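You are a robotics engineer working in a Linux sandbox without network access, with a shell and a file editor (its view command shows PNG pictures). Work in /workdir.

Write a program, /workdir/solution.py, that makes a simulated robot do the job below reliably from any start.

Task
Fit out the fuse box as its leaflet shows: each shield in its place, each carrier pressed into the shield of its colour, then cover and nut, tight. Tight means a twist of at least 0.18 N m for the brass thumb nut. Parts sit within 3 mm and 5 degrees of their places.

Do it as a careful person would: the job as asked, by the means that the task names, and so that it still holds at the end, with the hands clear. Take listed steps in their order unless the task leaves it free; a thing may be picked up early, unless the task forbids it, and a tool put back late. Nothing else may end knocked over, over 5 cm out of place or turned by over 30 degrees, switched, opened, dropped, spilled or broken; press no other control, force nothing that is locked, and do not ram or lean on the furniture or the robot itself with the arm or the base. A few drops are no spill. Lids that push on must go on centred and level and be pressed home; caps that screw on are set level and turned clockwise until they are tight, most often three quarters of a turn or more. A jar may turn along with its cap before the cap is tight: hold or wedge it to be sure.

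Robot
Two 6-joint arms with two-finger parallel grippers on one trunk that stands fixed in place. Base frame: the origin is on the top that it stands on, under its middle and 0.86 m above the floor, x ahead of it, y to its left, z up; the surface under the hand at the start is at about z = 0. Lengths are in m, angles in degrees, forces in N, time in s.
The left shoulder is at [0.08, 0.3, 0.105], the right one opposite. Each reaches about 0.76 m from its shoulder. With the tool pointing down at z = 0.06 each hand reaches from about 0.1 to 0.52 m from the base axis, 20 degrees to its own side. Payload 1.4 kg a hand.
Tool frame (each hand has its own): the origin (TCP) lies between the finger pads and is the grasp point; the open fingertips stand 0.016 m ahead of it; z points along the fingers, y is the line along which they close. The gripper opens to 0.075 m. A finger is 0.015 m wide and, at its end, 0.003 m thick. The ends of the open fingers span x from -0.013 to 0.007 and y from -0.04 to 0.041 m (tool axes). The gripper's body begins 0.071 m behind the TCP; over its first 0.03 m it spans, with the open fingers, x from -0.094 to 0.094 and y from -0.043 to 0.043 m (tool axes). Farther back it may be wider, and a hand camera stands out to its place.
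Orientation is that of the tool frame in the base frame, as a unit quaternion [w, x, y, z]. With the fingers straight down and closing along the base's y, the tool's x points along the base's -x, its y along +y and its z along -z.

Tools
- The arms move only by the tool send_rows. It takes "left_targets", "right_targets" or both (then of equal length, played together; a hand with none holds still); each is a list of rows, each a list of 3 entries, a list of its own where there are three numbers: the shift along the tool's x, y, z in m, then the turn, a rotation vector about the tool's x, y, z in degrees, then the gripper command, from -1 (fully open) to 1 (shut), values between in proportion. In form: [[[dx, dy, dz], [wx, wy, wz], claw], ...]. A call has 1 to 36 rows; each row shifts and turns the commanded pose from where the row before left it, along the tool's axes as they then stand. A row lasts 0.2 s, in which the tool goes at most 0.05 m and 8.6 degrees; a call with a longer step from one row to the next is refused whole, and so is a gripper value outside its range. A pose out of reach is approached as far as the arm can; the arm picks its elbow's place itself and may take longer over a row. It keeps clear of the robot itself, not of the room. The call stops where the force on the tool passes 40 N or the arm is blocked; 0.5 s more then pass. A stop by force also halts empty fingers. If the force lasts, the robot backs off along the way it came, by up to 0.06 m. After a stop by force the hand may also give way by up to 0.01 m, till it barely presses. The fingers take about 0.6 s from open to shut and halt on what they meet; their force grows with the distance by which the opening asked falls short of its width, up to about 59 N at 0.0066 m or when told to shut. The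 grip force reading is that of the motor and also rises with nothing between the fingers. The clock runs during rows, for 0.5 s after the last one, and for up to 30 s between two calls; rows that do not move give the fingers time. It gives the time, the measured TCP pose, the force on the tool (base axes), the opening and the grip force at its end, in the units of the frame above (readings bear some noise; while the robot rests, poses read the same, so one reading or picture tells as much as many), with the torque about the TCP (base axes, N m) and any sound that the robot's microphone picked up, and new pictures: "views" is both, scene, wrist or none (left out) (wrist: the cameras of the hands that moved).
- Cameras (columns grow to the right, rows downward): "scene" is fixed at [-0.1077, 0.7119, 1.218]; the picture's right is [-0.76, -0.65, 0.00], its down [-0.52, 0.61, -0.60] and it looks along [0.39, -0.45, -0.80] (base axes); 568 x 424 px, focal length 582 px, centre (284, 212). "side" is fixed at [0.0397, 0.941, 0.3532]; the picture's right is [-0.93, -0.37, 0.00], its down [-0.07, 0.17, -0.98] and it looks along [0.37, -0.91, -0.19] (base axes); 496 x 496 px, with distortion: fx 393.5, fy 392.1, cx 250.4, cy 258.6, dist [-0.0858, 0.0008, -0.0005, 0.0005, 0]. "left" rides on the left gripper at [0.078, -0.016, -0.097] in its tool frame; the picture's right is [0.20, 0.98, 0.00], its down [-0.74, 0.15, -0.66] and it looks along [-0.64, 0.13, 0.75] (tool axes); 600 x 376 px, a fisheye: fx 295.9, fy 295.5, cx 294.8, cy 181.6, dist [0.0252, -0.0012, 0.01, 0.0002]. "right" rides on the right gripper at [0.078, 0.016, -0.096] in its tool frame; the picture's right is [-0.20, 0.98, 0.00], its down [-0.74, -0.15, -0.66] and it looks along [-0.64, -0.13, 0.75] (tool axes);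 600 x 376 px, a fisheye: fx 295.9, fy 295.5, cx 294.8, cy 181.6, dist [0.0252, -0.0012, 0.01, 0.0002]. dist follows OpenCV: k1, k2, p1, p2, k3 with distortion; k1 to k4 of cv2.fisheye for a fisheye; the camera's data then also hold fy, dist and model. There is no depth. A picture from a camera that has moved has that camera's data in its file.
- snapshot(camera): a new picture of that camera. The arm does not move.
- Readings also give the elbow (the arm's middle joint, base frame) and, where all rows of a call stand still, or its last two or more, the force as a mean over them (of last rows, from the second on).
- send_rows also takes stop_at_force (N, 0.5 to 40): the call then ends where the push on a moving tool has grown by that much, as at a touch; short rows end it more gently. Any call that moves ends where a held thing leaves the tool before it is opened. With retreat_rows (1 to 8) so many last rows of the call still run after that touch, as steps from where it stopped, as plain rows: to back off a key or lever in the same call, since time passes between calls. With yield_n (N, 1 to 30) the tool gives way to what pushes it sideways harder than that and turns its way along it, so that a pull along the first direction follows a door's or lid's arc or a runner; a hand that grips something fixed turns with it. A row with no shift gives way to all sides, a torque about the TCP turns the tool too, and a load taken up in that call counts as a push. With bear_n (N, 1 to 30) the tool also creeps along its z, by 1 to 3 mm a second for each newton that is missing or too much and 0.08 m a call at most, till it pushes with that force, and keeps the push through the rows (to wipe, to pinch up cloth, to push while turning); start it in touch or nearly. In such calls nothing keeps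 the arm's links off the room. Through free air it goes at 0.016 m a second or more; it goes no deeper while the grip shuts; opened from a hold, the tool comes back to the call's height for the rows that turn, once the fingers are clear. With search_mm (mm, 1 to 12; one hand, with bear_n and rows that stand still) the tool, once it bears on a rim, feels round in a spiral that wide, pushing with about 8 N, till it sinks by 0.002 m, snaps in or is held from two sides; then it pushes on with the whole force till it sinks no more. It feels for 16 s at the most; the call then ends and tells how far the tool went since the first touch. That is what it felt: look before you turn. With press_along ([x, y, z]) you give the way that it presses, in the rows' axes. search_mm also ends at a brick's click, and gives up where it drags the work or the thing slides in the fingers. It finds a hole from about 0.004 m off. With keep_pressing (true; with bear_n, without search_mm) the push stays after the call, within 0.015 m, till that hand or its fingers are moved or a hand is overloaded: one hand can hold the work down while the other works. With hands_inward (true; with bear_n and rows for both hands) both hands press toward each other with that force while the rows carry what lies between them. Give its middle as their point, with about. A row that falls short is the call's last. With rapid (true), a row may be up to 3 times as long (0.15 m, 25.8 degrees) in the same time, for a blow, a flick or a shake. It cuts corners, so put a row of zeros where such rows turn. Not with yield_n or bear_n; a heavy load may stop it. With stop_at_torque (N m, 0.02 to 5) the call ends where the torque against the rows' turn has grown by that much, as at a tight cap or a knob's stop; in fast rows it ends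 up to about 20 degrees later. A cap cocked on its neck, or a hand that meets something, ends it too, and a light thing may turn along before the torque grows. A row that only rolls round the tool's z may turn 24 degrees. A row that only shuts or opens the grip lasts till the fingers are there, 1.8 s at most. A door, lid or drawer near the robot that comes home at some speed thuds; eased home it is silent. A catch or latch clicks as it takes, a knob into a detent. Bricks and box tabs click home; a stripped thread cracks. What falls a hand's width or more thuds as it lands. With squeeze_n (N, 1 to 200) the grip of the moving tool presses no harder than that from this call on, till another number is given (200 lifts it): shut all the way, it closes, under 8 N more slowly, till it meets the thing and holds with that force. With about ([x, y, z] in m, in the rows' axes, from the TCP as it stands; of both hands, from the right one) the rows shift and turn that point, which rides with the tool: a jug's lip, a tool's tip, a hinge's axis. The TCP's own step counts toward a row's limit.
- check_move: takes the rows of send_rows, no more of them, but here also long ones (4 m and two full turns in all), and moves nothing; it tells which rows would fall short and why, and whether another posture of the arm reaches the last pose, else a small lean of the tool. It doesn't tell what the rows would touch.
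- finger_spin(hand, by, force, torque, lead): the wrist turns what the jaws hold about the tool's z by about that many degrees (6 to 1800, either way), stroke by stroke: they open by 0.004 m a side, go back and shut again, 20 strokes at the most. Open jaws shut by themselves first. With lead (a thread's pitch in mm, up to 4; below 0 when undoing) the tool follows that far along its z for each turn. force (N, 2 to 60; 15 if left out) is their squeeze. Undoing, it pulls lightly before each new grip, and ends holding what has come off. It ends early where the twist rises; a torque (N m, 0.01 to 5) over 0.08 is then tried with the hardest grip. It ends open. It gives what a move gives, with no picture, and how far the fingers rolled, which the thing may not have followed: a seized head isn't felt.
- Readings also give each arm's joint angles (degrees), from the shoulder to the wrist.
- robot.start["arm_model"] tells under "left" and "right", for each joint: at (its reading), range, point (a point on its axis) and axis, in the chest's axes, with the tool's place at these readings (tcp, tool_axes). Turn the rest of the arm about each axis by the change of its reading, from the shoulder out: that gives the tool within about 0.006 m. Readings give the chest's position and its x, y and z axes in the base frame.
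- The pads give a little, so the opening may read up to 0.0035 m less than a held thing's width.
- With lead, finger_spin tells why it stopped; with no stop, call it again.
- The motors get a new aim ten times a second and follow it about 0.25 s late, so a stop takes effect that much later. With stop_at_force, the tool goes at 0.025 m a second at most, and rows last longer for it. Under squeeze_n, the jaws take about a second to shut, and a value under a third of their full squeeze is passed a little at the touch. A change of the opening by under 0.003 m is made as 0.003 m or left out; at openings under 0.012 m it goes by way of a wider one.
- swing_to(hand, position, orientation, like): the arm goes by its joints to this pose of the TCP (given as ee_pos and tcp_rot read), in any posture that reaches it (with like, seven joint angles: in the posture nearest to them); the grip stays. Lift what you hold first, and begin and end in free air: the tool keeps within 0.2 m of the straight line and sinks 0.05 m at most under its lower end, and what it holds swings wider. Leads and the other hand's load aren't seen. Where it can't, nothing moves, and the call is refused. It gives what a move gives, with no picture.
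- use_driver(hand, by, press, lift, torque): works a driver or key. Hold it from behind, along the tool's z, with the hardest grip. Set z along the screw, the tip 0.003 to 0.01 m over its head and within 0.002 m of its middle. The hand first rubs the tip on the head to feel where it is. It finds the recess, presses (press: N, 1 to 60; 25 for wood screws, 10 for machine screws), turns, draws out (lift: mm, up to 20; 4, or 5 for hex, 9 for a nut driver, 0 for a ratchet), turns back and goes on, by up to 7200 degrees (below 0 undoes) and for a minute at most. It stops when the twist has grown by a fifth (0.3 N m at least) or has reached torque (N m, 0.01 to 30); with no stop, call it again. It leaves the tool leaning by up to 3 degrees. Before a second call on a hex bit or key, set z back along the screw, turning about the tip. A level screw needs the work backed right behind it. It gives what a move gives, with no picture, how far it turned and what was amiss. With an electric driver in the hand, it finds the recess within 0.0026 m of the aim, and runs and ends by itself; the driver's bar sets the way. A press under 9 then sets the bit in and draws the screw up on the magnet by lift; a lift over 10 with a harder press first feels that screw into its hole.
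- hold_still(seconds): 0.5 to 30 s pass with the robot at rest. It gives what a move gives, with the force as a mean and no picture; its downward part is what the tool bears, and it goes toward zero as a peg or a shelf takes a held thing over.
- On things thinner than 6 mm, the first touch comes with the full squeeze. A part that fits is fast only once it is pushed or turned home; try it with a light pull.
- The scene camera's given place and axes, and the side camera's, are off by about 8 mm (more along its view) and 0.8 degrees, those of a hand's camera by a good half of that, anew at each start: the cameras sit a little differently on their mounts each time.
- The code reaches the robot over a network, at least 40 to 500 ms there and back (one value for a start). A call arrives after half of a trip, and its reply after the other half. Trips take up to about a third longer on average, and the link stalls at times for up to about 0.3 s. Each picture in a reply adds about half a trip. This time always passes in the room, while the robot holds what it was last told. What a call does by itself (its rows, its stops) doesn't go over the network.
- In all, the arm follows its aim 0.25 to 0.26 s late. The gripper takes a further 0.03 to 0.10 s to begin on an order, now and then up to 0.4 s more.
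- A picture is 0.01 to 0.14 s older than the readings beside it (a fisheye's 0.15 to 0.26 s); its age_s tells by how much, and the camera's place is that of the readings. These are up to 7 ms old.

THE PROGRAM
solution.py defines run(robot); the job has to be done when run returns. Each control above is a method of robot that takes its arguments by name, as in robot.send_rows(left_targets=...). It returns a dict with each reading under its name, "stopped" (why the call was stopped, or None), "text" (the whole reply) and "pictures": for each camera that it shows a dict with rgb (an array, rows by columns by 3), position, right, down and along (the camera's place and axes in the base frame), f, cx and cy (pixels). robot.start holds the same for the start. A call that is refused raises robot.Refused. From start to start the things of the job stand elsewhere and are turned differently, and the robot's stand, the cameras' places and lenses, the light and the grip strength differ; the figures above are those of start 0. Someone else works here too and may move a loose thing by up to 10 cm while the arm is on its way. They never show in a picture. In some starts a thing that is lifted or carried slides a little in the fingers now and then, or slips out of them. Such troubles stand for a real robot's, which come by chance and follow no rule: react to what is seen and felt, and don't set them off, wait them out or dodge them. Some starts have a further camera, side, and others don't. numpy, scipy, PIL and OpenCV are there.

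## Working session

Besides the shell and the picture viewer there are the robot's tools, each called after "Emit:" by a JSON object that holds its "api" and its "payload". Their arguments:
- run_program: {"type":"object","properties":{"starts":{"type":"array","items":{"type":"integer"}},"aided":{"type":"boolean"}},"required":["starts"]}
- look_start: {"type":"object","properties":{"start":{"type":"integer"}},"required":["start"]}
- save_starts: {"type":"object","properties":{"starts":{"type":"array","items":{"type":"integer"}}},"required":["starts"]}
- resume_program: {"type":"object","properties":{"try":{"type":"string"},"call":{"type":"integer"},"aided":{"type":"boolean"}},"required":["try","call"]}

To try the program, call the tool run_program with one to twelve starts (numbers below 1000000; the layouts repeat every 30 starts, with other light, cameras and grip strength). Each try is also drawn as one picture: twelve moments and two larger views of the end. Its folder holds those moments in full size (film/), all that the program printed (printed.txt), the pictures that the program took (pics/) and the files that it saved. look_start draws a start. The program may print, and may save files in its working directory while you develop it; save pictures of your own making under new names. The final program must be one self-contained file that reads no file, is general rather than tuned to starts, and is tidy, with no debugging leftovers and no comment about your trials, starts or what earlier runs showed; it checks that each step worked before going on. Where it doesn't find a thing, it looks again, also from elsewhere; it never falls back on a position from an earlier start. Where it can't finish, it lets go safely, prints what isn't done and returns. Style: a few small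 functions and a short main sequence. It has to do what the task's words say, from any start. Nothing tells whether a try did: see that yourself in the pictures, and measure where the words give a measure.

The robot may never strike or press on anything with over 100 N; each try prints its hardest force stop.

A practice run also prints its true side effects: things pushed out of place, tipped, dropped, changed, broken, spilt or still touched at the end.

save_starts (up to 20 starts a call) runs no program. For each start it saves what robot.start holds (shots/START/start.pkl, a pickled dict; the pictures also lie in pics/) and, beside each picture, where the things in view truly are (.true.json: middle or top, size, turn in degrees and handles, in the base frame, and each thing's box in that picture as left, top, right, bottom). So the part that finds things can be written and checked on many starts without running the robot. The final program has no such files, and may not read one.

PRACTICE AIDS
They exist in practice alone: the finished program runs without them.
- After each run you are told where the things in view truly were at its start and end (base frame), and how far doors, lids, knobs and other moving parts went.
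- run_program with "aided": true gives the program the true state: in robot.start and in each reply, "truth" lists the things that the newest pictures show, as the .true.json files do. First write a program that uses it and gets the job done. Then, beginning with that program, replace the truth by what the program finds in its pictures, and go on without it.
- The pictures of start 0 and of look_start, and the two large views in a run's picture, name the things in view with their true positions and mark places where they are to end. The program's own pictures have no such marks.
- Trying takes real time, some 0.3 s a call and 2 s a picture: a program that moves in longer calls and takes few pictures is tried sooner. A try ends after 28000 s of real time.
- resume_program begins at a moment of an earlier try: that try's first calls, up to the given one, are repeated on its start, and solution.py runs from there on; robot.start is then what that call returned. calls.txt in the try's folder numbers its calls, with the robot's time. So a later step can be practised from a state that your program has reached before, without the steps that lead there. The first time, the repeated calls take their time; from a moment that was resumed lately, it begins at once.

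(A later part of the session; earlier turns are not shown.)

Emit:
{"api": "run_program", "payload": {"starts": [150,151,153,157,163,169,179,159,161,172,165,176], "aided": true}}

```text
start 150: the program ran to its end; ended at 1000 s after 671 calls; force stops 0; side effects: none; picture: runs/025_start150/film.png
truly, at the start (base frame, m): fuse box base middle [0.234, 0.183, 0.044], turned -91.0 degrees; red fuse shield middle [0.28, -0.063, 0.01], turned -90.0 degrees; yellow fuse shield middle [0.208, -0.008, 0.01], turned -90.0 degrees; white fuse shield middle [0.352, -0.063, 0.01], turned -90.0 degrees; blue fuse shield middle [0.352, -0.008, 0.01], turned -90.0 degrees; red fuse shield middle [0.208, -0.063, 0.01], turned -90.0 degrees; white fuse shield middle [0.28, -0.008, 0.01], turned -90.0 degrees; fuse box cover middle [0.416, 0.22, 0.023], turned -96.0 degrees; red fuse carrier middle [0.315, -0.167, 0.029], turned -90.0 degrees; yellow fuse carrier middle [0.395, -0.223, 0.029], turned -90.0 degrees; white fuse carrier middle [0.235, -0.223, 0.029], turned -90.0 degrees; blue fuse carrier middle [0.235, -0.167, 0.029], turned -90.0 degrees; red fuse carrier middle [0.395, -0.167, 0.029], turned -90.0 degrees; white fuse carrier middle [0.315, -0.223, 0.029], turned -90.0 degrees; brass thumb nut middle [0.178, -0.195, 0.011], turned -90.0 degrees; carrier tray middle [0.29, -0.195, 0.013], turned -90.0 degrees
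truly, at the end (base frame, m): fuse box base middle [0.234, 0.183, 0.044], turned -91.0 degrees; red fuse shield middle [0.246, 0.123, 0.042], turned -91.0 degrees; yellow fuse shield middle [0.249, 0.243, 0.042], turned -91.0 degrees; white fuse shield middle [0.245, 0.091, 0.042], turned -92.0 degrees; blue fuse shield middle [0.247, 0.155, 0.042], turned -91.0 degrees; red fuse shield middle [0.25, 0.275, 0.042], turned -91.0 degrees; white fuse shield middle [0.249, 0.211, 0.042], turned -91.0 degrees; fuse box cover middle [0.248, 0.183, 0.059], turned -91.0 degrees; red fuse carrier middle [0.25, 0.275, 0.051], turned -91.0 degrees; yellow fuse carrier middle [0.249, 0.243, 0.051], turned -91.0 degrees; white fuse carrier middle [0.249, 0.211, 0.051], turned -91.0 degrees; blue fuse carrier middle [0.247, 0.155, 0.051], turned -91.0 degrees; red fuse carrier middle [0.246, 0.123, 0.051], turned -91.0 degrees; white fuse carrier middle [0.246, 0.091, 0.051], turned -91.0 degrees; brass thumb nut middle [0.248, 0.183, 0.09], turned -33.0 degrees; kitchen scale tare button middle [0.184, 0.385, 0.019], slid to -0.0 (shut 0.0, open 0.002)
truly, parts that move: kitchen scale tare button slides from 0 (shut) to 2 (open) mm: -0 at the start, -0 to -0 on the way, -0 at the end
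Trying again: the nut is not where it should be.
Trying again: the nut is not tight.
Trying again: the nut is not tight.
The fuse box is fitted out.
calls 672 cpu 88 real 2239

start 151: the program ran to its end; ended at 1110 s after 655 calls; force stops 0; side effects: none; picture: runs/025_start151/film.png
truly, at the start (base frame, m): fuse box base middle [0.23, 0.192, 0.044], turned -84.0 degrees; red fuse shield middle [0.28, -0.063, 0.01], turned -90.0 degrees; yellow fuse shield middle [0.208, -0.008, 0.01], turned -90.0 degrees; white fuse shield middle [0.352, -0.063, 0.01], turned -90.0 degrees; blue fuse shield middle [0.352, -0.008, 0.01], turned -90.0 degrees; red fuse shield middle [0.208, -0.063, 0.01], turned -90.0 degrees; white fuse shield middle [0.28, -0.008, 0.01], turned -90.0 degrees; fuse box cover middle [0.415, 0.207, 0.023], turned -96.0 degrees; red fuse carrier middle [0.332, -0.175, 0.029], turned -86.0 degrees; yellow fuse carrier middle [0.416, -0.224, 0.029], turned -86.0 degrees; white fuse carrier middle [0.256, -0.235, 0.029], turned -86.0 degrees; blue fuse carrier middle [0.252, -0.18, 0.029], turned -86.0 degrees; red fuse carrier middle [0.412, -0.169, 0.029], turned -86.0 degrees; white fuse carrier middle [0.336, -0.23, 0.029], turned -86.0 degrees; brass thumb nut middle [0.197, -0.212, 0.011], turned -86.0 degrees; carrier tray middle [0.309, -0.204, 0.013], turned -86.0 degrees
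truly, at the end (base frame, m): fuse box base middle [0.183, 0.19, 0.044], turned -88.0 degrees; red fuse shield middle [0.199, 0.131, 0.042], turned -89.0 degrees; yellow fuse shield middle [0.195, 0.251, 0.042], turned -88.0 degrees; white fuse shield middle [0.2, 0.098, 0.042], turned -88.0 degrees; blue fuse shield middle [0.198, 0.163, 0.042], turned -88.0 degrees; red fuse shield middle [0.194, 0.282, 0.042], turned -88.0 degrees; white fuse shield middle [0.196, 0.219, 0.042], turned -88.0 degrees; fuse box cover middle [0.197, 0.19, 0.059], turned -88.0 degrees; red fuse carrier middle [0.194, 0.283, 0.051], turned -88.0 degrees; yellow fuse carrier middle [0.195, 0.251, 0.051], turned -88.0 degrees; white fuse carrier middle [0.195, 0.219, 0.051], turned -88.0 degrees; blue fuse carrier middle [0.198, 0.163, 0.051], turned -88.0 degrees; red fuse carrier middle [0.198, 0.131, 0.051], turned -88.0 degrees; white fuse carrier middle [0.199, 0.099, 0.051], turned -88.0 degrees; brass thumb nut middle [0.197, 0.191, 0.093], turned 162.0 degrees; kitchen scale tare button middle [0.184, 0.385, 0.019], slid to -0.0 (shut 0.0, open 0.002)
truly, parts that move: kitchen scale tare button slides from 0 (shut) to 2 (open) mm: -0 at the start, -0 to -0 on the way, -0 at the end; peg jaw turns from 0 (shut) to 17 (open) degrees: -0 at the start, -0 to -0 on the way, -0 at the end
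Trying again: the white carrier is caught on an edge.
Trying again: the nut is not where it should be.
Trying again: the nut is not tight.
Trying again: the nut is no longer in the left hand.
Trying again: the nut is no longer in the left hand.
Trying again: the nut is no longer in the left hand.
Trying again: the nut is no longer in the left hand.
Stopped: the nut would not go into its place.
Not done: nut.
calls 656 cpu 93 real 2102

start 153: the program ran to its end; ended at 942 s after 552 calls; force stops 0; side effects: none; picture: runs/025_start153/film.png
truly, at the start (base frame, m): fuse box base middle [0.237, 0.237, 0.044], turned -92.0 degrees; red fuse shield middle [0.28, -0.013, 0.01], turned -90.0 degrees; yellow fuse shield middle [0.208, 0.042, 0.01], turned -90.0 degrees; white fuse shield middle [0.352, -0.013, 0.01], turned -90.0 degrees; blue fuse shield middle [0.352, 0.042, 0.01], turned -90.0 degrees; red fuse shield middle [0.208, -0.013, 0.01], turned -90.0 degrees; white fuse shield middle [0.28, 0.042, 0.01], turned -90.0 degrees; fuse box cover middle [0.415, 0.253, 0.023], turned -85.0 degrees; red fuse carrier middle [0.315, -0.128, 0.029], turned -89.0 degrees; yellow fuse carrier middle [0.396, -0.181, 0.029], turned -89.0 degrees; white fuse carrier middle [0.236, -0.184, 0.029], turned -89.0 degrees; blue fuse carrier middle [0.235, -0.129, 0.029], turned -89.0 degrees; red fuse carrier middle [0.395, -0.126, 0.029], turned -89.0 degrees; white fuse carrier middle [0.316, -0.183, 0.029], turned -89.0 degrees; brass thumb nut middle [0.178, -0.158, 0.011], turned -89.0 degrees; carrier tray middle [0.29, -0.156, 0.013], turned -89.0 degrees
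truly, at the end (base frame, m): fuse box base middle [0.237, 0.237, 0.044], turned -92.0 degrees; red fuse shield middle [0.249, 0.177, 0.042], turned -91.0 degrees; yellow fuse shield middle [0.253, 0.297, 0.042], turned -92.0 degrees; white fuse shield middle [0.248, 0.145, 0.042], turned -92.0 degrees; blue fuse shield middle [0.249, 0.209, 0.042], turned -92.0 degrees; red fuse shield middle [0.253, 0.329, 0.042], turned -92.0 degrees; white fuse shield middle [0.251, 0.265, 0.042], turned -92.0 degrees; fuse box cover middle [0.251, 0.236, 0.059], turned -92.0 degrees; red fuse carrier middle [0.254, 0.329, 0.051], turned -92.0 degrees; yellow fuse carrier middle [0.253, 0.297, 0.051], turned -92.0 degrees; white fuse carrier middle [0.251, 0.265, 0.051], turned -92.0 degrees; blue fuse carrier middle [0.25, 0.209, 0.051], turned -92.0 degrees; red fuse carrier middle [0.248, 0.177, 0.051], turned -92.0 degrees; white fuse carrier middle [0.247, 0.145, 0.051], turned -92.0 degrees; brass thumb nut middle [0.178, -0.158, 0.011], turned -89.0 degrees; kitchen scale tare button middle [0.184, 0.435, 0.019], slid to -0.0 (shut 0.0, open 0.002)
truly, parts that move: kitchen scale tare button slides from 0 (shut) to 2 (open) mm: -0 at the start, -0 to -0 on the way, -0 at the end
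Trying again: the white shield is not where it should be.
Trying again: the cover is caught on an edge.
Stopped: the nut is out of reach.
Not done: nut.
calls 553 cpu 103 real 1667

start 157: the program ran to its end; ended at 1037 s after 641 calls; force stops 0; side effects: none; picture: runs/025_start157/film.png
truly, at the start (base frame, m): fuse box base middle [0.242, 0.195, 0.044], turned -92.0 degrees; red fuse shield middle [0.28, -0.063, 0.01], turned -90.0 degrees; yellow fuse shield middle [0.208, -0.008, 0.01], turned -90.0 degrees; white fuse shield middle [0.352, -0.063, 0.01], turned -90.0 degrees; blue fuse shield middle [0.352, -0.008, 0.01], turned -90.0 degrees; red fuse shield middle [0.208, -0.063, 0.01], turned -90.0 degrees; white fuse shield middle [0.28, -0.008, 0.01], turned -90.0 degrees; fuse box cover middle [0.411, 0.206, 0.023], turned -90.0 degrees; red fuse carrier middle [0.315, -0.167, 0.029], turned -90.0 degrees; yellow fuse carrier middle [0.395, -0.223, 0.029], turned -90.0 degrees; white fuse carrier middle [0.235, -0.223, 0.029], turned -90.0 degrees; blue fuse carrier middle [0.235, -0.167, 0.029], turned -90.0 degrees; red fuse carrier middle [0.395, -0.167, 0.029], turned -90.0 degrees; white fuse carrier middle [0.315, -0.223, 0.029], turned -90.0 degrees; brass thumb nut middle [0.178, -0.195, 0.011], turned -90.0 degrees; carrier tray middle [0.29, -0.195, 0.013], turned -90.0 degrees
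truly, at the end (base frame, m): fuse box base middle [0.242, 0.195, 0.044], turned -92.0 degrees; red fuse shield middle [0.254, 0.134, 0.042], turned -93.0 degrees; yellow fuse shield middle [0.259, 0.254, 0.042], turned -92.0 degrees; white fuse shield middle [0.253, 0.102, 0.042], turned -92.0 degrees; blue fuse shield middle [0.254, 0.166, 0.042], turned -92.0 degrees; red fuse shield middle [0.259, 0.286, 0.042], turned -92.0 degrees; white fuse shield middle [0.257, 0.222, 0.042], turned -92.0 degrees; fuse box cover middle [0.257, 0.193, 0.059], turned -92.0 degrees; red fuse carrier middle [0.26, 0.286, 0.051], turned -92.0 degrees; yellow fuse carrier middle [0.258, 0.254, 0.051], turned -92.0 degrees; white fuse carrier middle [0.257, 0.222, 0.051], turned -92.0 degrees; blue fuse carrier middle [0.255, 0.166, 0.051], turned -92.0 degrees; red fuse carrier middle [0.254, 0.134, 0.051], turned -92.0 degrees; white fuse carrier middle [0.253, 0.102, 0.051], turned -92.0 degrees; brass thumb nut middle [0.178, -0.195, 0.011], turned -90.0 degrees; kitchen scale tare button middle [0.184, 0.385, 0.019], slid to -0.0 (shut 0.0, open 0.002)
truly, parts that move: kitchen scale tare button slides from 0 (shut) to 2 (open) mm: -0 at the start, -0 to -0 on the way, -0 at the end; peg jaw turns from 0 (shut) to 17 (open) degrees: -0 at the start, -0 to -0 on the way, -0 at the end
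Trying again: the red carrier is caught on an edge.
Trying again: the nut is not where it should be.
Stopped: the nut is nowhere to be seen.
Not done: nut.
calls 642 cpu 115 real 1783

start 163: the program ran to its end; ended at 835 s after 572 calls; force stops 0; side effects: none; picture: runs/025_start163/film.png
truly, at the start (base frame, m): fuse box base middle [0.211, 0.193, 0.044], turned -93.0 degrees; red fuse shield middle [0.28, -0.063, 0.01], turned -90.0 degrees; yellow fuse shield middle [0.208, -0.008, 0.01], turned -90.0 degrees; white fuse shield middle [0.352, -0.063, 0.01], turned -90.0 degrees; blue fuse shield middle [0.352, -0.008, 0.01], turned -90.0 degrees; red fuse shield middle [0.208, -0.063, 0.01], turned -90.0 degrees; white fuse shield middle [0.28, -0.008, 0.01], turned -90.0 degrees; fuse box cover middle [0.413, 0.21, 0.023], turned -89.0 degrees; red fuse carrier middle [0.31, -0.182, 0.029], turned -89.0 degrees; yellow fuse carrier middle [0.391, -0.235, 0.029], turned -89.0 degrees; white fuse carrier middle [0.231, -0.238, 0.029], turned -89.0 degrees; blue fuse carrier middle [0.23, -0.183, 0.029], turned -89.0 degrees; red fuse carrier middle [0.39, -0.18, 0.029], turned -89.0 degrees; white fuse carrier middle [0.311, -0.237, 0.029], turned -89.0 degrees; brass thumb nut middle [0.173, -0.211, 0.011], turned -89.0 degrees; carrier tray middle [0.285, -0.209, 0.013], turned -89.0 degrees
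truly, at the end (base frame, m): fuse box base middle [0.211, 0.193, 0.044], turned -93.0 degrees; red fuse shield middle [0.221, 0.132, 0.042], turned -93.0 degrees; yellow fuse shield middle [0.227, 0.253, 0.042], turned -92.0 degrees; white fuse shield middle [0.22, 0.1, 0.042], turned -92.0 degrees; blue fuse shield middle [0.223, 0.164, 0.042], turned -93.0 degrees; red fuse shield middle [0.228, 0.284, 0.042], turned -93.0 degrees; white fuse shield middle [0.226, 0.22, 0.042], turned -92.0 degrees; fuse box cover middle [0.224, 0.191, 0.059], turned -93.0 degrees; red fuse carrier middle [0.228, 0.284, 0.051], turned -93.0 degrees; yellow fuse carrier middle [0.227, 0.252, 0.051], turned -93.0 degrees; white fuse carrier middle [0.225, 0.22, 0.051], turned -93.0 degrees; blue fuse carrier middle [0.223, 0.164, 0.051], turned -93.0 degrees; red fuse carrier middle [0.221, 0.133, 0.051], turned -93.0 degrees; white fuse carrier middle [0.219, 0.101, 0.051], turned -93.0 degrees; brass thumb nut middle [0.173, -0.211, 0.011], turned -89.0 degrees; kitchen scale tare button middle [0.184, 0.385, 0.019], slid to -0.0 (shut 0.0, open 0.002)
truly, parts that move: kitchen scale tare button slides from 0 (shut) to 2 (open) mm: -0 at the start, -0 to -0 on the way, -0 at the end
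Trying again: the yellow shield is not where it should be.
Trying again: the yellow carrier is not where it should be.
Trying again: the white carrier is caught on an edge.
Trying again: the nut is not where it should be.
Trying again: the nut is not where it should be.
Trying again: the nut is not where it should be.
Trying again: the nut is not where it should be.
Stopped: the nut would not go into its place.
Not done: nut.
calls 573 cpu 100 real 1603

start 169: the program ran to its end; ended at 1057 s after 580 calls; force stops 0; side effects: none; picture: runs/025_start169/film.png
truly, at the start (base frame, m): fuse box base middle [0.199, 0.139, 0.044], turned -83.0 degrees; red fuse shield middle [0.28, -0.113, 0.01], turned -90.0 degrees; yellow fuse shield middle [0.208, -0.058, 0.01], turned -90.0 degrees; white fuse shield middle [0.352, -0.113, 0.01], turned -90.0 degrees; blue fuse shield middle [0.352, -0.058, 0.01], turned -90.0 degrees; red fuse shield middle [0.208, -0.113, 0.01], turned -90.0 degrees; white fuse shield middle [0.28, -0.058, 0.01], turned -90.0 degrees; fuse box cover middle [0.395, 0.135, 0.023], turned -90.0 degrees; red fuse carrier middle [0.29, -0.223, 0.029], turned -89.0 degrees; yellow fuse carrier middle [0.371, -0.276, 0.029], turned -89.0 degrees; white fuse carrier middle [0.211, -0.28, 0.029], turned -89.0 degrees; blue fuse carrier middle [0.21, -0.225, 0.029], turned -89.0 degrees; red fuse carrier middle [0.37, -0.221, 0.029], turned -89.0 degrees; white fuse carrier middle [0.291, -0.278, 0.029], turned -89.0 degrees; brass thumb nut middle [0.153, -0.254, 0.011], turned -89.0 degrees; nail brush middle [0.47, 0.41, 0.018], turned 100.0 degrees
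truly, at the end (base frame, m): fuse box base middle [0.199, 0.139, 0.044], turned -83.0 degrees; red fuse shield middle [0.22, 0.081, 0.042], turned -84.0 degrees; yellow fuse shield middle [0.205, 0.2, 0.042], turned -83.0 degrees; white fuse shield middle [0.224, 0.049, 0.042], turned -83.0 degrees; blue fuse shield middle [0.216, 0.112, 0.042], turned -83.0 degrees; red fuse shield middle [0.2, 0.232, 0.042], turned -83.0 degrees; white fuse shield middle [0.209, 0.168, 0.042], turned -83.0 degrees; fuse box cover middle [0.213, 0.139, 0.059], turned -83.0 degrees; red fuse carrier middle [0.2, 0.232, 0.051], turned -83.0 degrees; yellow fuse carrier middle [0.205, 0.2, 0.051], turned -83.0 degrees; white fuse carrier middle [0.209, 0.168, 0.051], turned -83.0 degrees; blue fuse carrier middle [0.215, 0.112, 0.051], turned -83.0 degrees; red fuse carrier middle [0.22, 0.081, 0.051], turned -83.0 degrees; white fuse carrier middle [0.224, 0.049, 0.051], turned -83.0 degrees; brass thumb nut middle [0.153, -0.254, 0.011], turned -89.0 degrees; kitchen scale middle [0.27, 0.39, 0.009], turned -90.0 degrees
truly, parts that move: peg jaw turns from 0 (shut) to 17 (open) degrees: -0 at the start, -0 to -0 on the way, -0 at the end; kitchen scale tare button slides from 0 (shut) to 2 (open) mm: -0 at the start, -0 to -0 on the way, -0 at the end
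Trying again: the white carrier is not where it should be.
Trying again: the nut is not where it should be.
Stopped: the nut is nowhere to be seen.
Not done: nut.
calls 581 cpu 104 real 1810

start 179: the program ran to its end; ended at 1299 s after 672 calls; force stops 0; side effects: none; picture: runs/025_start179/film.png
truly, at the start (base frame, m): fuse box base middle [0.234, 0.24, 0.044], turned -86.0 degrees; red fuse shield middle [0.28, -0.013, 0.01], turned -90.0 degrees; yellow fuse shield middle [0.208, 0.042, 0.01], turned -90.0 degrees; white fuse shield middle [0.352, -0.013, 0.01], turned -90.0 degrees; blue fuse shield middle [0.352, 0.042, 0.01], turned -90.0 degrees; red fuse shield middle [0.208, -0.013, 0.01], turned -90.0 degrees; white fuse shield middle [0.28, 0.042, 0.01], turned -90.0 degrees; fuse box cover middle [0.41, 0.256, 0.023], turned -95.0 degrees; red fuse carrier middle [0.298, -0.131, 0.029], turned -89.0 degrees; yellow fuse carrier middle [0.379, -0.184, 0.029], turned -89.0 degrees; white fuse carrier middle [0.219, -0.188, 0.029], turned -89.0 degrees; blue fuse carrier middle [0.218, -0.133, 0.029], turned -89.0 degrees; red fuse carrier middle [0.378, -0.129, 0.029], turned -89.0 degrees; white fuse carrier middle [0.299, -0.186, 0.029], turned -89.0 degrees; brass thumb nut middle [0.161, -0.162, 0.011], turned -89.0 degrees; carrier tray middle [0.273, -0.159, 0.013], turned -89.0 degrees
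truly, at the end (base frame, m): fuse box base middle [0.234, 0.24, 0.044], turned -86.0 degrees; red fuse shield middle [0.252, 0.181, 0.042], turned -86.0 degrees; yellow fuse shield middle [0.244, 0.301, 0.042], turned -86.0 degrees; white fuse shield middle [0.254, 0.15, 0.042], turned -86.0 degrees; blue fuse shield middle [0.25, 0.213, 0.042], turned -87.0 degrees; red fuse shield middle [0.242, 0.333, 0.042], turned -87.0 degrees; white fuse shield middle [0.246, 0.269, 0.042], turned -86.0 degrees; fuse box cover middle [0.249, 0.24, 0.059], turned -86.0 degrees; red fuse carrier middle [0.242, 0.333, 0.051], turned -86.0 degrees; yellow fuse carrier middle [0.244, 0.301, 0.051], turned -86.0 degrees; white fuse carrier middle [0.246, 0.269, 0.051], turned -86.0 degrees; blue fuse carrier middle [0.249, 0.213, 0.051], turned -86.0 degrees; red fuse carrier middle [0.252, 0.181, 0.051], turned -86.0 degrees; white fuse carrier middle [0.254, 0.149, 0.051], turned -86.0 degrees; brass thumb nut middle [0.245, -0.027, 0.011], turned -126.0 degrees; kitchen scale tare button middle [0.184, 0.435, 0.019], slid to -0.0 (shut 0.0, open 0.002)
truly, parts that move: kitchen scale tare button slides from 0 (shut) to 2 (open) mm: -0 at the start, -0 to -0 on the way, -0 at the end
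Trying again: the yellow shield is not where it should be.
Trying again: the white carrier is caught on an edge.
Trying again: the nut is no longer in the left hand.
Trying again: the thread has not taken the nut.
Trying again: the thread has not taken the nut.
Trying again: the thread has not taken the nut.
Trying again: the thread has not taken the nut.
Stopped: the nut would not go into its place.
Not done: nut.
calls 673 cpu 108 real 2226

start 159: the program ran to its end; ended at 1276 s after 739 calls; force stops 0; side effects: none; picture: runs/025_start159/film.png
truly, at the start (base frame, m): fuse box base middle [0.273, 0.14, 0.044], turned -82.0 degrees; red fuse shield middle [0.33, -0.113, 0.01], turned -90.0 degrees; yellow fuse shield middle [0.258, -0.058, 0.01], turned -90.0 degrees; white fuse shield middle [0.402, -0.113, 0.01], turned -90.0 degrees; blue fuse shield middle [0.402, -0.058, 0.01], turned -90.0 degrees; red fuse shield middle [0.258, -0.113, 0.01], turned -90.0 degrees; white fuse shield middle [0.33, -0.058, 0.01], turned -90.0 degrees; fuse box cover middle [0.462, 0.147, 0.023], turned -90.0 degrees; red fuse carrier middle [0.367, -0.231, 0.029], turned -92.0 degrees; yellow fuse carrier middle [0.445, -0.288, 0.029], turned -92.0 degrees; white fuse carrier middle [0.285, -0.283, 0.029], turned -92.0 degrees; blue fuse carrier middle [0.287, -0.228, 0.029], turned -92.0 degrees; red fuse carrier middle [0.447, -0.234, 0.029], turned -92.0 degrees; white fuse carrier middle [0.365, -0.286, 0.029], turned -92.0 degrees; brass thumb nut middle [0.229, -0.254, 0.011], turned -92.0 degrees; carrier tray middle [0.341, -0.257, 0.013], turned -92.0 degrees
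truly, at the end (base frame, m): fuse box base middle [0.273, 0.14, 0.044], turned -82.0 degrees; red fuse shield middle [0.295, 0.083, 0.042], turned -82.0 degrees; yellow fuse shield middle [0.278, 0.201, 0.042], turned -82.0 degrees; white fuse shield middle [0.299, 0.051, 0.042], turned -82.0 degrees; blue fuse shield middle [0.29, 0.114, 0.042], turned -82.0 degrees; red fuse shield middle [0.273, 0.233, 0.042], turned -82.0 degrees; white fuse shield middle [0.282, 0.17, 0.042], turned -82.0 degrees; fuse box cover middle [0.286, 0.142, 0.059], turned -82.0 degrees; red fuse carrier middle [0.273, 0.233, 0.051], turned -82.0 degrees; yellow fuse carrier middle [0.278, 0.202, 0.051], turned -82.0 degrees; white fuse carrier middle [0.282, 0.17, 0.051], turned -82.0 degrees; blue fuse carrier middle [0.29, 0.115, 0.051], turned -82.0 degrees; red fuse carrier middle [0.295, 0.083, 0.051], turned -82.0 degrees; white fuse carrier middle [0.298, 0.051, 0.051], turned -82.0 degrees; brass thumb nut middle [0.286, 0.142, 0.088], turned -114.0 degrees; kitchen scale tare button middle [0.234, 0.335, 0.019], slid to -0.0 (shut 0.0, open 0.002)
truly, parts that move: kitchen scale tare button slides from 0 (shut) to 2 (open) mm: -0 at the start, -0 to -0 on the way, -0 at the end
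Trying again: the cover is caught on an edge.
Trying again: the nut is not where it should be.
Trying again: the nut is not tight.
Trying again: the nut is not where it should be.
Trying again: the nut is no longer in the left hand.
The fuse box is fitted out.
calls 740 cpu 109 real 2608

start 161: the program ran to its end; ended at 1111 s after 672 calls; force stops 0; side effects: none; picture: runs/025_start161/film.png
truly, at the start (base frame, m): fuse box base middle [0.324, 0.136, 0.044], turned -93.0 degrees; red fuse shield middle [0.33, -0.113, 0.01], turned -90.0 degrees; yellow fuse shield middle [0.258, -0.058, 0.01], turned -90.0 degrees; white fuse shield middle [0.402, -0.113, 0.01], turned -90.0 degrees; blue fuse shield middle [0.402, -0.058, 0.01], turned -90.0 degrees; red fuse shield middle [0.258, -0.113, 0.01], turned -90.0 degrees; white fuse shield middle [0.33, -0.058, 0.01], turned -90.0 degrees; fuse box cover middle [0.467, 0.146, 0.023], turned -87.0 degrees; red fuse carrier middle [0.354, -0.22, 0.029], turned -88.0 degrees; yellow fuse carrier middle [0.436, -0.272, 0.029], turned -88.0 degrees; white fuse carrier middle [0.276, -0.277, 0.029], turned -88.0 degrees; blue fuse carrier middle [0.274, -0.222, 0.029], turned -88.0 degrees; red fuse carrier middle [0.434, -0.217, 0.029], turned -88.0 degrees; white fuse carrier middle [0.356, -0.275, 0.029], turned -88.0 degrees; brass thumb nut middle [0.218, -0.251, 0.011], turned -88.0 degrees; carrier tray middle [0.33, -0.248, 0.013], turned -88.0 degrees
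truly, at the end (base frame, m): fuse box base middle [0.323, 0.137, 0.044], turned -93.0 degrees; red fuse shield middle [0.334, 0.076, 0.042], turned -93.0 degrees; yellow fuse shield middle [0.34, 0.196, 0.042], turned -93.0 degrees; white fuse shield middle [0.332, 0.044, 0.042], turned -93.0 degrees; blue fuse shield middle [0.335, 0.108, 0.042], turned -93.0 degrees; red fuse shield middle [0.341, 0.228, 0.042], turned -93.0 degrees; white fuse shield middle [0.338, 0.164, 0.042], turned -93.0 degrees; fuse box cover middle [0.337, 0.135, 0.059], turned -93.0 degrees; red fuse carrier middle [0.341, 0.228, 0.051], turned -93.0 degrees; yellow fuse carrier middle [0.34, 0.196, 0.051], turned -93.0 degrees; white fuse carrier middle [0.338, 0.164, 0.051], turned -93.0 degrees; blue fuse carrier middle [0.335, 0.108, 0.051], turned -93.0 degrees; red fuse carrier middle [0.333, 0.076, 0.051], turned -93.0 degrees; white fuse carrier middle [0.331, 0.044, 0.051], turned -93.0 degrees; brass thumb nut middle [0.336, 0.136, 0.088], turned -123.0 degrees; kitchen scale tare button middle [0.234, 0.335, 0.019], slid to -0.0 (shut 0.0, open 0.002)
truly, parts that move: kitchen scale tare button slides from 0 (shut) to 2 (open) mm: -0 at the start, -0 to -0 on the way, -0 at the end
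Trying again: the white carrier is caught on an edge.
Trying again: the nut is not where it should be.
The fuse box is fitted out.
calls 673 cpu 93 real 2148

start 172: the program ran to its end; ended at 789 s after 502 calls; force stops 0; side effects: none; picture: runs/025_start172/film.png
truly, at the start (base frame, m): fuse box base middle [0.246, 0.143, 0.044], turned -94.0 degrees; red fuse shield middle [0.33, -0.113, 0.01], turned -90.0 degrees; yellow fuse shield middle [0.258, -0.058, 0.01], turned -90.0 degrees; white fuse shield middle [0.402, -0.113, 0.01], turned -90.0 degrees; blue fuse shield middle [0.402, -0.058, 0.01], turned -90.0 degrees; red fuse shield middle [0.258, -0.113, 0.01], turned -90.0 degrees; white fuse shield middle [0.33, -0.058, 0.01], turned -90.0 degrees; fuse box cover middle [0.468, 0.137, 0.023], turned -97.0 degrees; red fuse carrier middle [0.347, -0.228, 0.029], turned -94.0 degrees; yellow fuse carrier middle [0.424, -0.288, 0.029], turned -94.0 degrees; white fuse carrier middle [0.264, -0.278, 0.029], turned -94.0 degrees; blue fuse carrier middle [0.267, -0.223, 0.029], turned -94.0 degrees; red fuse carrier middle [0.427, -0.233, 0.029], turned -94.0 degrees; white fuse carrier middle [0.344, -0.283, 0.029], turned -94.0 degrees; brass thumb nut middle [0.209, -0.247, 0.011], turned -94.0 degrees; carrier tray middle [0.321, -0.254, 0.013], turned -94.0 degrees
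truly, at the end (base frame, m): fuse box base middle [0.245, 0.143, 0.044], turned -94.0 degrees; red fuse shield middle [0.255, 0.082, 0.042], turned -93.0 degrees; yellow fuse shield middle [0.263, 0.202, 0.042], turned -94.0 degrees; white fuse shield middle [0.252, 0.05, 0.042], turned -94.0 degrees; blue fuse shield middle [0.257, 0.114, 0.042], turned -94.0 degrees; red fuse shield middle [0.265, 0.234, 0.042], turned -94.0 degrees; white fuse shield middle [0.261, 0.17, 0.042], turned -94.0 degrees; fuse box cover middle [0.468, 0.137, 0.023], turned -97.0 degrees; red fuse carrier middle [0.265, 0.234, 0.051], turned -94.0 degrees; yellow fuse carrier middle [0.263, 0.202, 0.051], turned -94.0 degrees; white fuse carrier middle [0.26, 0.17, 0.051], turned -94.0 degrees; blue fuse carrier middle [0.256, 0.114, 0.051], turned -94.0 degrees; red fuse carrier middle [0.255, 0.082, 0.051], turned -94.0 degrees; white fuse carrier middle [0.253, 0.05, 0.062], turned -94.0 degrees; brass thumb nut middle [0.209, -0.247, 0.011], turned -94.0 degrees; kitchen scale tare button middle [0.234, 0.335, 0.019], slid to -0.0 (shut 0.0, open 0.002)
truly, parts that move: kitchen scale tare button slides from 0 (shut) to 2 (open) mm: -0 at the start, -0 to -0 on the way, -0 at the end
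Trying again: the white carrier is not where it should be.
Trying again: the white carrier is not where it should be.
Trying again: the white carrier is not where it should be.
Trying again: the white carrier is not where it should be.
Stopped: the white carrier would not go into its place.
Not done: carrier 6, cover, nut.
calls 503 cpu 97 real 1500

start 165: the program ran to its end; ended at 1121 s after 645 calls; force stops 0; side effects: none; picture: runs/025_start165/film.png
truly, at the start (base frame, m): fuse box base middle [0.222, 0.185, 0.044], turned -89.0 degrees; red fuse shield middle [0.28, -0.063, 0.01], turned -90.0 degrees; yellow fuse shield middle [0.208, -0.008, 0.01], turned -90.0 degrees; white fuse shield middle [0.352, -0.063, 0.01], turned -90.0 degrees; blue fuse shield middle [0.352, -0.008, 0.01], turned -90.0 degrees; red fuse shield middle [0.208, -0.063, 0.01], turned -90.0 degrees; white fuse shield middle [0.28, -0.008, 0.01], turned -90.0 degrees; fuse box cover middle [0.415, 0.219, 0.023], turned -86.0 degrees; red fuse carrier middle [0.308, -0.181, 0.029], turned -91.0 degrees; yellow fuse carrier middle [0.387, -0.237, 0.029], turned -91.0 degrees; white fuse carrier middle [0.227, -0.234, 0.029], turned -91.0 degrees; blue fuse carrier middle [0.228, -0.179, 0.029], turned -91.0 degrees; red fuse carrier middle [0.388, -0.182, 0.029], turned -91.0 degrees; white fuse carrier middle [0.307, -0.236, 0.029], turned -91.0 degrees; brass thumb nut middle [0.17, -0.206, 0.011], turned -91.0 degrees; carrier tray middle [0.282, -0.208, 0.013], turned -91.0 degrees
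truly, at the end (base frame, m): fuse box base middle [0.222, 0.184, 0.044], turned -89.0 degrees; red fuse shield middle [0.236, 0.125, 0.042], turned -90.0 degrees; yellow fuse shield middle [0.234, 0.244, 0.042], turned -89.0 degrees; white fuse shield middle [0.236, 0.093, 0.042], turned -90.0 degrees; red fuse shield middle [0.234, 0.277, 0.042], turned -89.0 degrees; white fuse shield middle [0.234, 0.213, 0.042], turned -89.0 degrees; fuse box cover middle [0.235, 0.184, 0.059], turned -89.0 degrees; red fuse carrier middle [0.234, 0.277, 0.051], turned -89.0 degrees; yellow fuse carrier middle [0.234, 0.245, 0.051], turned -89.0 degrees; white fuse carrier middle [0.235, 0.213, 0.051], turned -89.0 degrees; blue fuse carrier middle [0.235, 0.157, 0.051], turned -89.0 degrees; red fuse carrier middle [0.235, 0.125, 0.051], turned -89.0 degrees; white fuse carrier middle [0.235, 0.093, 0.051], turned -89.0 degrees; brass thumb nut middle [0.235, 0.185, 0.088], turned -105.0 degrees; kitchen scale tare button middle [0.184, 0.385, 0.019], slid to -0.0 (shut 0.0, open 0.002); kitchen scale middle [0.27, 0.44, 0.009], turned -90.0 degrees
truly, parts that move: kitchen scale tare button slides from 0 (shut) to 2 (open) mm: -0 at the start, -0 to -0 on the way, -0 at the end
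Trying again: the white shield is not where it should be.
Trying again: the nut is not tight.
The fuse box is fitted out.
calls 646 cpu 104 real 2363

start 176: the program ran to its end; ended at 1049 s after 670 calls; force stops 0; side effects: none; picture: runs/025_start176/film.png
truly, at the start (base frame, m): fuse box base middle [0.25, 0.19, 0.044], turned -87.0 degrees; red fuse shield middle [0.28, -0.063, 0.01], turned -90.0 degrees; yellow fuse shield middle [0.208, -0.008, 0.01], turned -90.0 degrees; white fuse shield middle [0.352, -0.063, 0.01], turned -90.0 degrees; blue fuse shield middle [0.352, -0.008, 0.01], turned -90.0 degrees; red fuse shield middle [0.208, -0.063, 0.01], turned -90.0 degrees; white fuse shield middle [0.28, -0.008, 0.01], turned -90.0 degrees; fuse box cover middle [0.395, 0.185, 0.023], turned -90.0 degrees; red fuse carrier middle [0.299, -0.18, 0.029], turned -90.0 degrees; yellow fuse carrier middle [0.38, -0.235, 0.029], turned -90.0 degrees; white fuse carrier middle [0.22, -0.236, 0.029], turned -90.0 degrees; blue fuse carrier middle [0.219, -0.181, 0.029], turned -90.0 degrees; red fuse carrier middle [0.379, -0.18, 0.029], turned -90.0 degrees; white fuse carrier middle [0.3, -0.235, 0.029], turned -90.0 degrees; brass thumb nut middle [0.163, -0.208, 0.011], turned -90.0 degrees; carrier tray middle [0.275, -0.208, 0.013], turned -90.0 degrees
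truly, at the end (base frame, m): fuse box base middle [0.249, 0.189, 0.044], turned -88.0 degrees; red fuse shield middle [0.265, 0.13, 0.042], turned -87.0 degrees; yellow fuse shield middle [0.26, 0.249, 0.042], turned -88.0 degrees; white fuse shield middle [0.266, 0.098, 0.042], turned -88.0 degrees; blue fuse shield middle [0.263, 0.162, 0.042], turned -88.0 degrees; red fuse shield middle [0.258, 0.281, 0.042], turned -88.0 degrees; white fuse shield middle [0.262, 0.218, 0.042], turned -87.0 degrees; fuse box cover middle [0.263, 0.19, 0.059], turned -88.0 degrees; red fuse carrier middle [0.258, 0.282, 0.051], turned -88.0 degrees; yellow fuse carrier middle [0.26, 0.25, 0.051], turned -88.0 degrees; white fuse carrier middle [0.261, 0.218, 0.051], turned -88.0 degrees; blue fuse carrier middle [0.263, 0.162, 0.051], turned -88.0 degrees; red fuse carrier middle [0.265, 0.13, 0.051], turned -88.0 degrees; white fuse carrier middle [0.266, 0.098, 0.051], turned -88.0 degrees; brass thumb nut middle [0.262, 0.19, 0.091], turned -26.0 degrees; kitchen scale tare button middle [0.184, 0.385, 0.019], slid to -0.0 (shut 0.0, open 0.002)
truly, parts that move: kitchen scale tare button slides from 0 (shut) to 2 (open) mm: -0 at the start, -0 to -0 on the way, -0 at the end
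Trying again: the blue carrier is caught on an edge.
Trying again: the nut is not where it should be.
Trying again: the nut is not tight.
Trying again: the nut is no longer in the left hand.
The fuse box is fitted out.
calls 671 cpu 96 real 2167
```

```bash
cd /workdir/runs; for r in 150 176 151; do echo == $r; sed -n '/state cover/,$p' 025_start$r/notes.txt | grep -v -E ' gap |STOPPED' | cut -c1-150 | sed -n '/take nut left/,$p' | head -62; done
```

```text
== 150
[507] take nut left tilt 0 [206.  -62.5   5.4]
[510]     nut 0.70 38 [ 0.3  3.3 -0.2 -0.   0.   0. ]
[513]     nut 0.63 38 [-0.8  1.5  0.1 -0.  -0.  -0. ]
[517]    width 24.3
[521]     held nut 0.56  [-0.1 -0.   0.  -0.   0.1  0. ]
[521]     base 0.75 136 [-1.5  0.6  0.3 -0.6  0.2  0. ]
[521]    rel [ 0.7  0.6 25.1  1.2  0.1  0.1] TRUE [-0.3  1.6 25.5  0.   1. ]
[524]     held nut 0.54  [-0.1 -0.   0.  -0.   0.1 -0. ]
[524]     base 0.72 122 [ 0.7 -0.2 -0.1  0.1  0.  -0.1]
[524]    rel [-2.4 -0.8 15.9 -0.3  0.1  0.1] TRUE [-3.2  0.5 16.5  0.   1. ]
[529]    set [ 1.   0.1  5.7 -0.2 -0.1 -0.4] [ 1.2  0.9 -1.4]
[531]    pull 3.555193072342689 [ -0.7   2.  -13.4]
[535]    strokes 135 -45
[538]     nut 0.10 37 [-0.   0.2  0.7 -0.  -0.  -0. ]
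[538] AMISS the nut is not where it should be
[540] find nut left [array([246.7, 181.5,  86.1])]
[543]    strokes 135 -45
[546]     nut 0.54 38 [-1.  -0.5 -0.1  0.1 -0.1  0. ]
[548]    stroke [ 2.8 -1.2  4.5] 0.1 True [0.05, 0.18, -0.02] None TRUE [   0.8    0.6    6.5 -173.     0. ]
[553]     nut 0.58 38 [-0.1 -0.8 -0.1 -0.   0.1 -0. ]
[555]    stroke [ 3.6 -1.3  4.5] 0.35 True [0.02, 0.01, -0.01] None TRUE [  0.8   0.6   5.5 163.    0. ]
[560]     nut 0.55 38 [-0.2 -0.   0.6 -0.1  0.1 -0. ]
[563]    stroke [ 3.6 -1.5  5.1] 0.32 False [0.01, 0.05, 0.01] None TRUE [ 0.8  0.6  5.5 -9.   0. ]
[567]     nut 0.65 38 [ 0.  -0.2 -0.6  0.   0.   0. ]
[570]    stroke [ 3.9 -1.4  4.4] 0.28 False [0.23, 0.36, 0.02] None TRUE [ -0.2   0.6   4.5 171.    0. ]
[574]     nut 0.60 38 [-0.3  0.1 -0.3 -0.  -0.  -0. ]
[576]    stroke [ 3.8 -1.7  4.2] 0.24 True [0.02, -0.03, -0.01] None TRUE [ -0.2   0.6   4.5 161.    0. ]
[581]     nut 0.54 38 [ 0.3  0.1 -0.  -0.   0.1  0. ]
[583]    stroke [ 3.7 -1.5  4.1] 0.22 True [-0.02, 0.09, -0.04] None TRUE [ -0.2   0.6   4.5 153.    0. ]
[585] AMISS the nut is not tight
[588]    strokes 135 -45
[591]     nut 0.58 38 [-0.3  0.  -0.   0.  -0.1 -0. ]
[593]    stroke [ 3.7 -1.7  4.1] 0.1 True [-0.02, -0.07, -0.06] None TRUE [ -0.2   0.6   4.5 121.    0. ]
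[598]     nut 0.55 38 [-0.2 -0.1 -0.1  0.   0.   0. ]
[601]    stroke [ 3.8 -2.   4. ] 0.35 False [0.26, 0.35, 0.01] None TRUE [ -0.2   0.6   4.5 -56.    0. ]
[605]     nut 0.56 38 [ 0.4  0.  -0.3 -0.1  0.  -0. ]
[607]    stroke [ 3.8 -1.6  3.7] 0.32 True [-0.08, 0.04, -0.04] None TRUE [ -0.2   0.6   4.5 -68.    0. ]
[612]     nut 0.62 38 [-0.2  0.3 -0.1 -0.  -0.1 -0. ]
[614]    stroke [ 3.5 -1.7  3.6] 0.28 True [0.02, 0.05, -0.01] None TRUE [ -0.2   0.6   4.5 -80.    0. ]
[619]     nut 0.56 38 [-0.1 -0.4 -0.6  0.1 -0.  -0. ]
[621]    stroke [ 3.9 -1.8  3. ] 0.24 True [0.03, -0.04, -0.03] None TRUE [ -0.2   0.6   4.5 -87.    0. ]
[626]     nut 0.54 38 [ 0.1  0.2  0.7 -0.1  0.1  0. ]
[628]    stroke [ 3.6 -1.8  3.7] 0.22 True [-0.05, 0.0, -0.01] None TRUE [  -0.2    0.6    4.5 -118.     0. ]
[630] AMISS the nut is not tight
[633]    strokes 135 -45
[636]     nut 0.61 38 [ 0.1  0.2  0.1 -0.  -0.  -0. ]
[638]    stroke [ 3.4 -1.7  3.8] 0.1 True [-0.09, -0.15, -0.05] None TRUE [  -0.2    0.6    4.5 -127.     0. ]
[643]     nut 0.57 38 [ 0.   0.1 -0.3 -0.  -0.  -0. ]
[646]    stroke [ 3.3 -1.7  3.5] 0.35 False [0.12, 0.25, 0.03] None TRUE [-0.2  0.6  3.5 61.   0. ]
[650]     nut 0.63 38 [-0.1 -0.2 -0.6  0.1  0.   0. ]
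[653]    stroke [ 3.5 -1.8  2.8] 0.32 False [0.0, 0.14, 0.01] None TRUE [  -0.2    0.6    3.5 -117.     0. ]
[657]     nut 0.60 38 [ 0.2 -0.4 -0.7  0.  -0.  -0. ]
[660]    stroke [ 3.8 -1.6  2.2] 0.28 False [-0.07, 0.06, 0.03] None TRUE [-0.2  0.6  2.5 63.   0. ]
[664]     nut 0.58 38 [-0.4 -0.  -0.5 -0.  -0.  -0. ]
[666]    stroke [ 3.9 -2.   1.7] 0.24 True [0.03, -0.02, -0.05] None TRUE [-0.2  0.6  2.5 58.   0. ]
[670] state nut after call 670
== 176
[517] take nut left tilt 0 [201.1 -66.4   5.6]
[520]     nut 0.56 38 [ 0.5  4.7  0.4 -0.   0.  -0. ]
[523]     nut 0.68 38 [-0.2  0.3  0.4 -0.  -0.  -0. ]
[527]    width 24.5
[531]     held nut 0.57  [ 0.1  0.   0.4 -0.   0.3 -0. ]
[531]     base 0.73 143 [-2.   0.3  0.  -0.5  0.3  0. ]
[531]    rel [ 1.  -1.2 26.4  0.4  0.1 -0.2] TRUE [-0.4 -1.4 26.5 -1.   1. ]
[534]     held nut 0.56  [-0.2  0.   0.2 -0.   0.1  0. ]
[534]     base 0.69 128 [ 1.5  0.2 -0.  -0.   0.  -0.1]
[534]    rel [-1.2 -0.2 16.3 -0.1  0.1  0.1] TRUE [-1.3 -0.3 16.5 -1.   1. ]
[539]    set [ 0.4 -0.1  6.2  0.2 -0.2 -0.2] [-0.8  0.6 -1.5]
[541]    pull 2.177395903803756 [ -0.7   2.1 -15.6]
[545]    strokes 135 -45
[548]     nut 0.07 37 [ 0.2  0.1 -1.1 -0.   0.  -0. ]
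[548] AMISS the nut is not where it should be
[550] find nut left [array([261.8, 184.4,  86.3])]
[553]    strokes 135 -45
[556]     nut 0.56 38 [-0.2 -1.2 -0.6  0.2 -0.1  0. ]
[558]    stroke [ 4.1 -1.9  4.1] 0.1 True [0.02, 0.01, 0.0] None TRUE [ -0.3  -0.4   6.5 -45.    0. ]
[563]     nut 0.60 38 [ 0.2  0.   0.7 -0.2  0.1 -0. ]
[565]    stroke [ 4.1 -1.7  4.8] 0.35 True [-0.01, 0.01, -0.05] None TRUE [ -0.3  -0.4   6.5 -50.    0. ]
[570]     nut 0.53 38 [-0.3 -0.4 -0.2  0.1 -0.1 -0. ]
[572]    stroke [ 4.5 -2.   4.6] 0.32 True [0.0, 0.11, -0.05] None TRUE [ -0.3  -0.4   6.5 -81.    0. ]
[577]     nut 0.55 38 [-0.   0.   0.8 -0.1  0.1 -0. ]
[579]    stroke [ 4.4 -2.   5.4] 0.28 True [0.1, -0.06, -0.04] None TRUE [  -0.3   -0.4    6.5 -125.     0. ]
[584]     nut 0.50 38 [ 0.1 -0.  -0.6 -0.   0.  -0. ]
[587]    stroke [ 4.5 -2.   4.8] 0.24 False [-0.16, -0.14, 0.07] None TRUE [-0.3 -0.4  5.5 62.   0. ]
[591]     nut 0.64 38 [-0.2 -0.2 -0.5  0.1 -0.1 -0. ]
[593]    stroke [ 4.7 -2.2  4.3] 0.22 True [0.0, 0.04, -0.04] None TRUE [-0.3 -0.4  5.5 59.   0. ]
[595] AMISS the nut is not tight
[595] take nut left tilt 0 [261.3 182.7  85.9]
[597]     nut 0.59 38 [-2.4  1.3  0.2  0.  -0.   0. ]
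[600]     nut 0.53 38 [-0.7  0.7  0.4 -0.   0.  -0. ]
[604]    width 25.1
[605] AMISS the nut is no longer in the left hand
[607] find nut left []
[609] find nut left []
[611] find nut left []
[613] find nut left []
[615] find nut left []
[618] find nut right []
[621] find nut left []
[623] find nut left []
[626] find nut right []
[629] find nut left [array([262.8, 186.6,  84.6])]
[633]    strokes 135 -45
[636]     nut 0.26 38 [-0.3 -0.8 -3.8  0.1 -0.1  0. ]
[638]    stroke [ 1.6 -1.  -0.8] 0.1 False [0.09, 0.15, 0.04] None TRUE [  -0.5   -0.4    5.5 -113.     0. ]
[642]     nut 0.43 38 [ 0.1 -1.2  2.6  0.1 -0.  -0. ]
[645]    stroke [ 2.9 -0.9  1.8] 0.35 False [0.09, 0.06, 0.06] None TRUE [-0.5 -0.4  4.5 64.   0. ]
[649]     nut 0.54 38 [-0.2 -0.6  0.9 -0.1  0.  -0. ]
[652]    stroke [ 3.4 -1.1  2.8] 0.32 False [-0.01, -0.03, 0.04] None TRUE [  -0.5   -0.4    4.5 -117.     0. ]
[656]     nut 0.60 38 [-0.3 -0.2 -0.4 -0.1  0.  -0. ]
[659]    stroke [ 3.6 -1.4  2.4] 0.28 False [-0.16, -0.15, 0.04] None TRUE [-0.5 -0.4  3.5 63.   0. ]
[663]     nut 0.58 38 [-0.2 -0.1 -0.  -0.   0.   0. ]
[665]    stroke [ 3.7 -1.6  2.4] 0.24 True [-0.08, -0.04, -0.06] None TRUE [-0.5 -0.4  3.5 62.   0. ]
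[669] state nut after call 669
== 151
[517] take nut left tilt 0 [195.2 -61.    6.4]
[520]     nut 0.62 38 [-1.4  3.  -0.1 -0.   0.   0. ]
[523]     nut 0.58 38 [-0.5  1.2 -0.1  0.  -0.  -0. ]
[527]    width 24.5
[531]     held nut 0.60  [-0.2 -0.1 -0.1  0.   0.   0. ]
[531]     base 0.70 146 [-0.2  0.3  0.7 -0.6  0.2 -0.1]
[531]    rel [ 1.2 -0.7 24.1  0.9  0.  -0.1] TRUE [ 1.   0.6 25.5  3.   0. ]
[534]     held nut 0.57  [-0.1 -0.1  0.2  0.   0.   0. ]
[534]     base 0.74 131 [ 0.9  0.5 -0.4 -0.1  0.   0.2]
[534]    rel [-2.9 -1.8 15.9 -0.2  0.3  0.1] TRUE [-2.1 -0.2 16.5  3.   1. ]
[539]    set [-0.6 -0.4  6.7 -0.2  0.  -0.4] [-0.8  0.4 -1.1]
[541]    pull 3.0142643061610386 [  0.2   1.9 -16.1]
[545]    strokes 135 -45
[548]     nut 0.10 38 [-0.1 -0.1  0.8  0.  -0.   0. ]
[548] AMISS the nut is not where it should be
[550] find nut left []
[552] find nut left []
[554] find nut left [array([183.9, 204.5,  85.6])]
[558]    strokes 135 -45
[561]     nut 0.51 38 [ 0.8 -1.4 -0.5  0.1  0.  -0. ]
[563]    stroke [ 4.8 -1.8  4.3] 0.1 True [-0.02, -0.03, -0.04] None TRUE [ -0.    0.6   6.5 -44.    0. ]
[568]     nut 0.59 38 [-0.2 -0.2  0.8 -0.1 -0.   0. ]
[570]    stroke [ 5.  -2.   5.1] 0.35 True [0.01, -0.01, 0.02] None TRUE [ -0.    0.6   6.5 -68.    0. ]
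[575]     nut 0.54 38 [-0.  -0.2 -0.  -0.1 -0.   0. ]
[578]    stroke [ 5.2 -2.1  5.1] 0.32 False [-0.08, 0.02, 0.03] None TRUE [ -0.    0.6   5.5 111.    0. ]
[582]     nut 0.60 38 [-0.1  0.1 -0.1  0.   0.   0. ]
[585]    stroke [ 5.2 -2.1  5. ] 0.28 False [-0.16, -0.08, 0.04] None TRUE [ -0.    0.6   5.5 -72.    0. ]
[589]     nut 0.61 38 [ 0.   0.  -0.8 -0.   0.  -0. ]
[591]    stroke [ 5.2 -2.1  4.3] 0.24 True [0.04, -0.04, -0.03] None TRUE [ -0.    0.6   5.5 -81.    0. ]
[596]     nut 0.57 38 [-0.3 -0.4 -0.2  0.1 -0.1 -0. ]
[598]    stroke [ 5.5 -2.4  4. ] 0.22 True [-0.05, 0.11, -0.03] None TRUE [  -0.     0.6    5.5 -108.     0. ]
[600] AMISS the nut is not tight
[600] take nut left tilt 0 [184.2 202.3  84.8]
[602]     nut 0.48 38 [-3.3  0.9  0.2  0.  -0.   0. ]
[605]     nut 0.50 38 [-0.7  1.1  0.4  0.   0.  -0. ]
[609]    width 24.5
[610] AMISS the nut is no longer in the left hand
[612] find nut left []
[614] find nut left [array([183.8, 204.1,  85.4])]
[614] take nut left tilt 0 [183.8 204.1  85.4]
[616]     nut 0.45 38 [-1.   1.7  0.2  0.   0.   0. ]
[619]     nut 0.55 38 [-1.   0.3  0.2 -0.  -0.  -0. ]
[623]    width 24.5
[624] AMISS the nut is no longer in the left hand
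[626] find nut left []
[628] find nut left [array([185.6, 200.3,  85.2])]
[628] take nut left tilt 0 [185.6 200.3  85.2]
[630]     nut 0.50 38 [-0.6  1.4  0.   0.   0.  -0. ]
[633]     nut 0.52 38 [-1.1  0.3  0.4 -0.  -0.   0. ]
[637]    width 24.5
[638] AMISS the nut is no longer in the left hand
[640] find nut left []
[642] find nut left []
[644] find nut left [array([187. , 197.3,  85. ])]
[644] take nut left tilt 0 [187.  197.3  85. ]
[646]     nut 0.49 38 [-0.6  1.   0.3  0.  -0.   0. ]
[649]     nut 0.57 38 [-1.   0.8  0.4 -0.   0.  -0. ]
[653]    width 24.5
[654] AMISS the nut is no longer in the left hand
```

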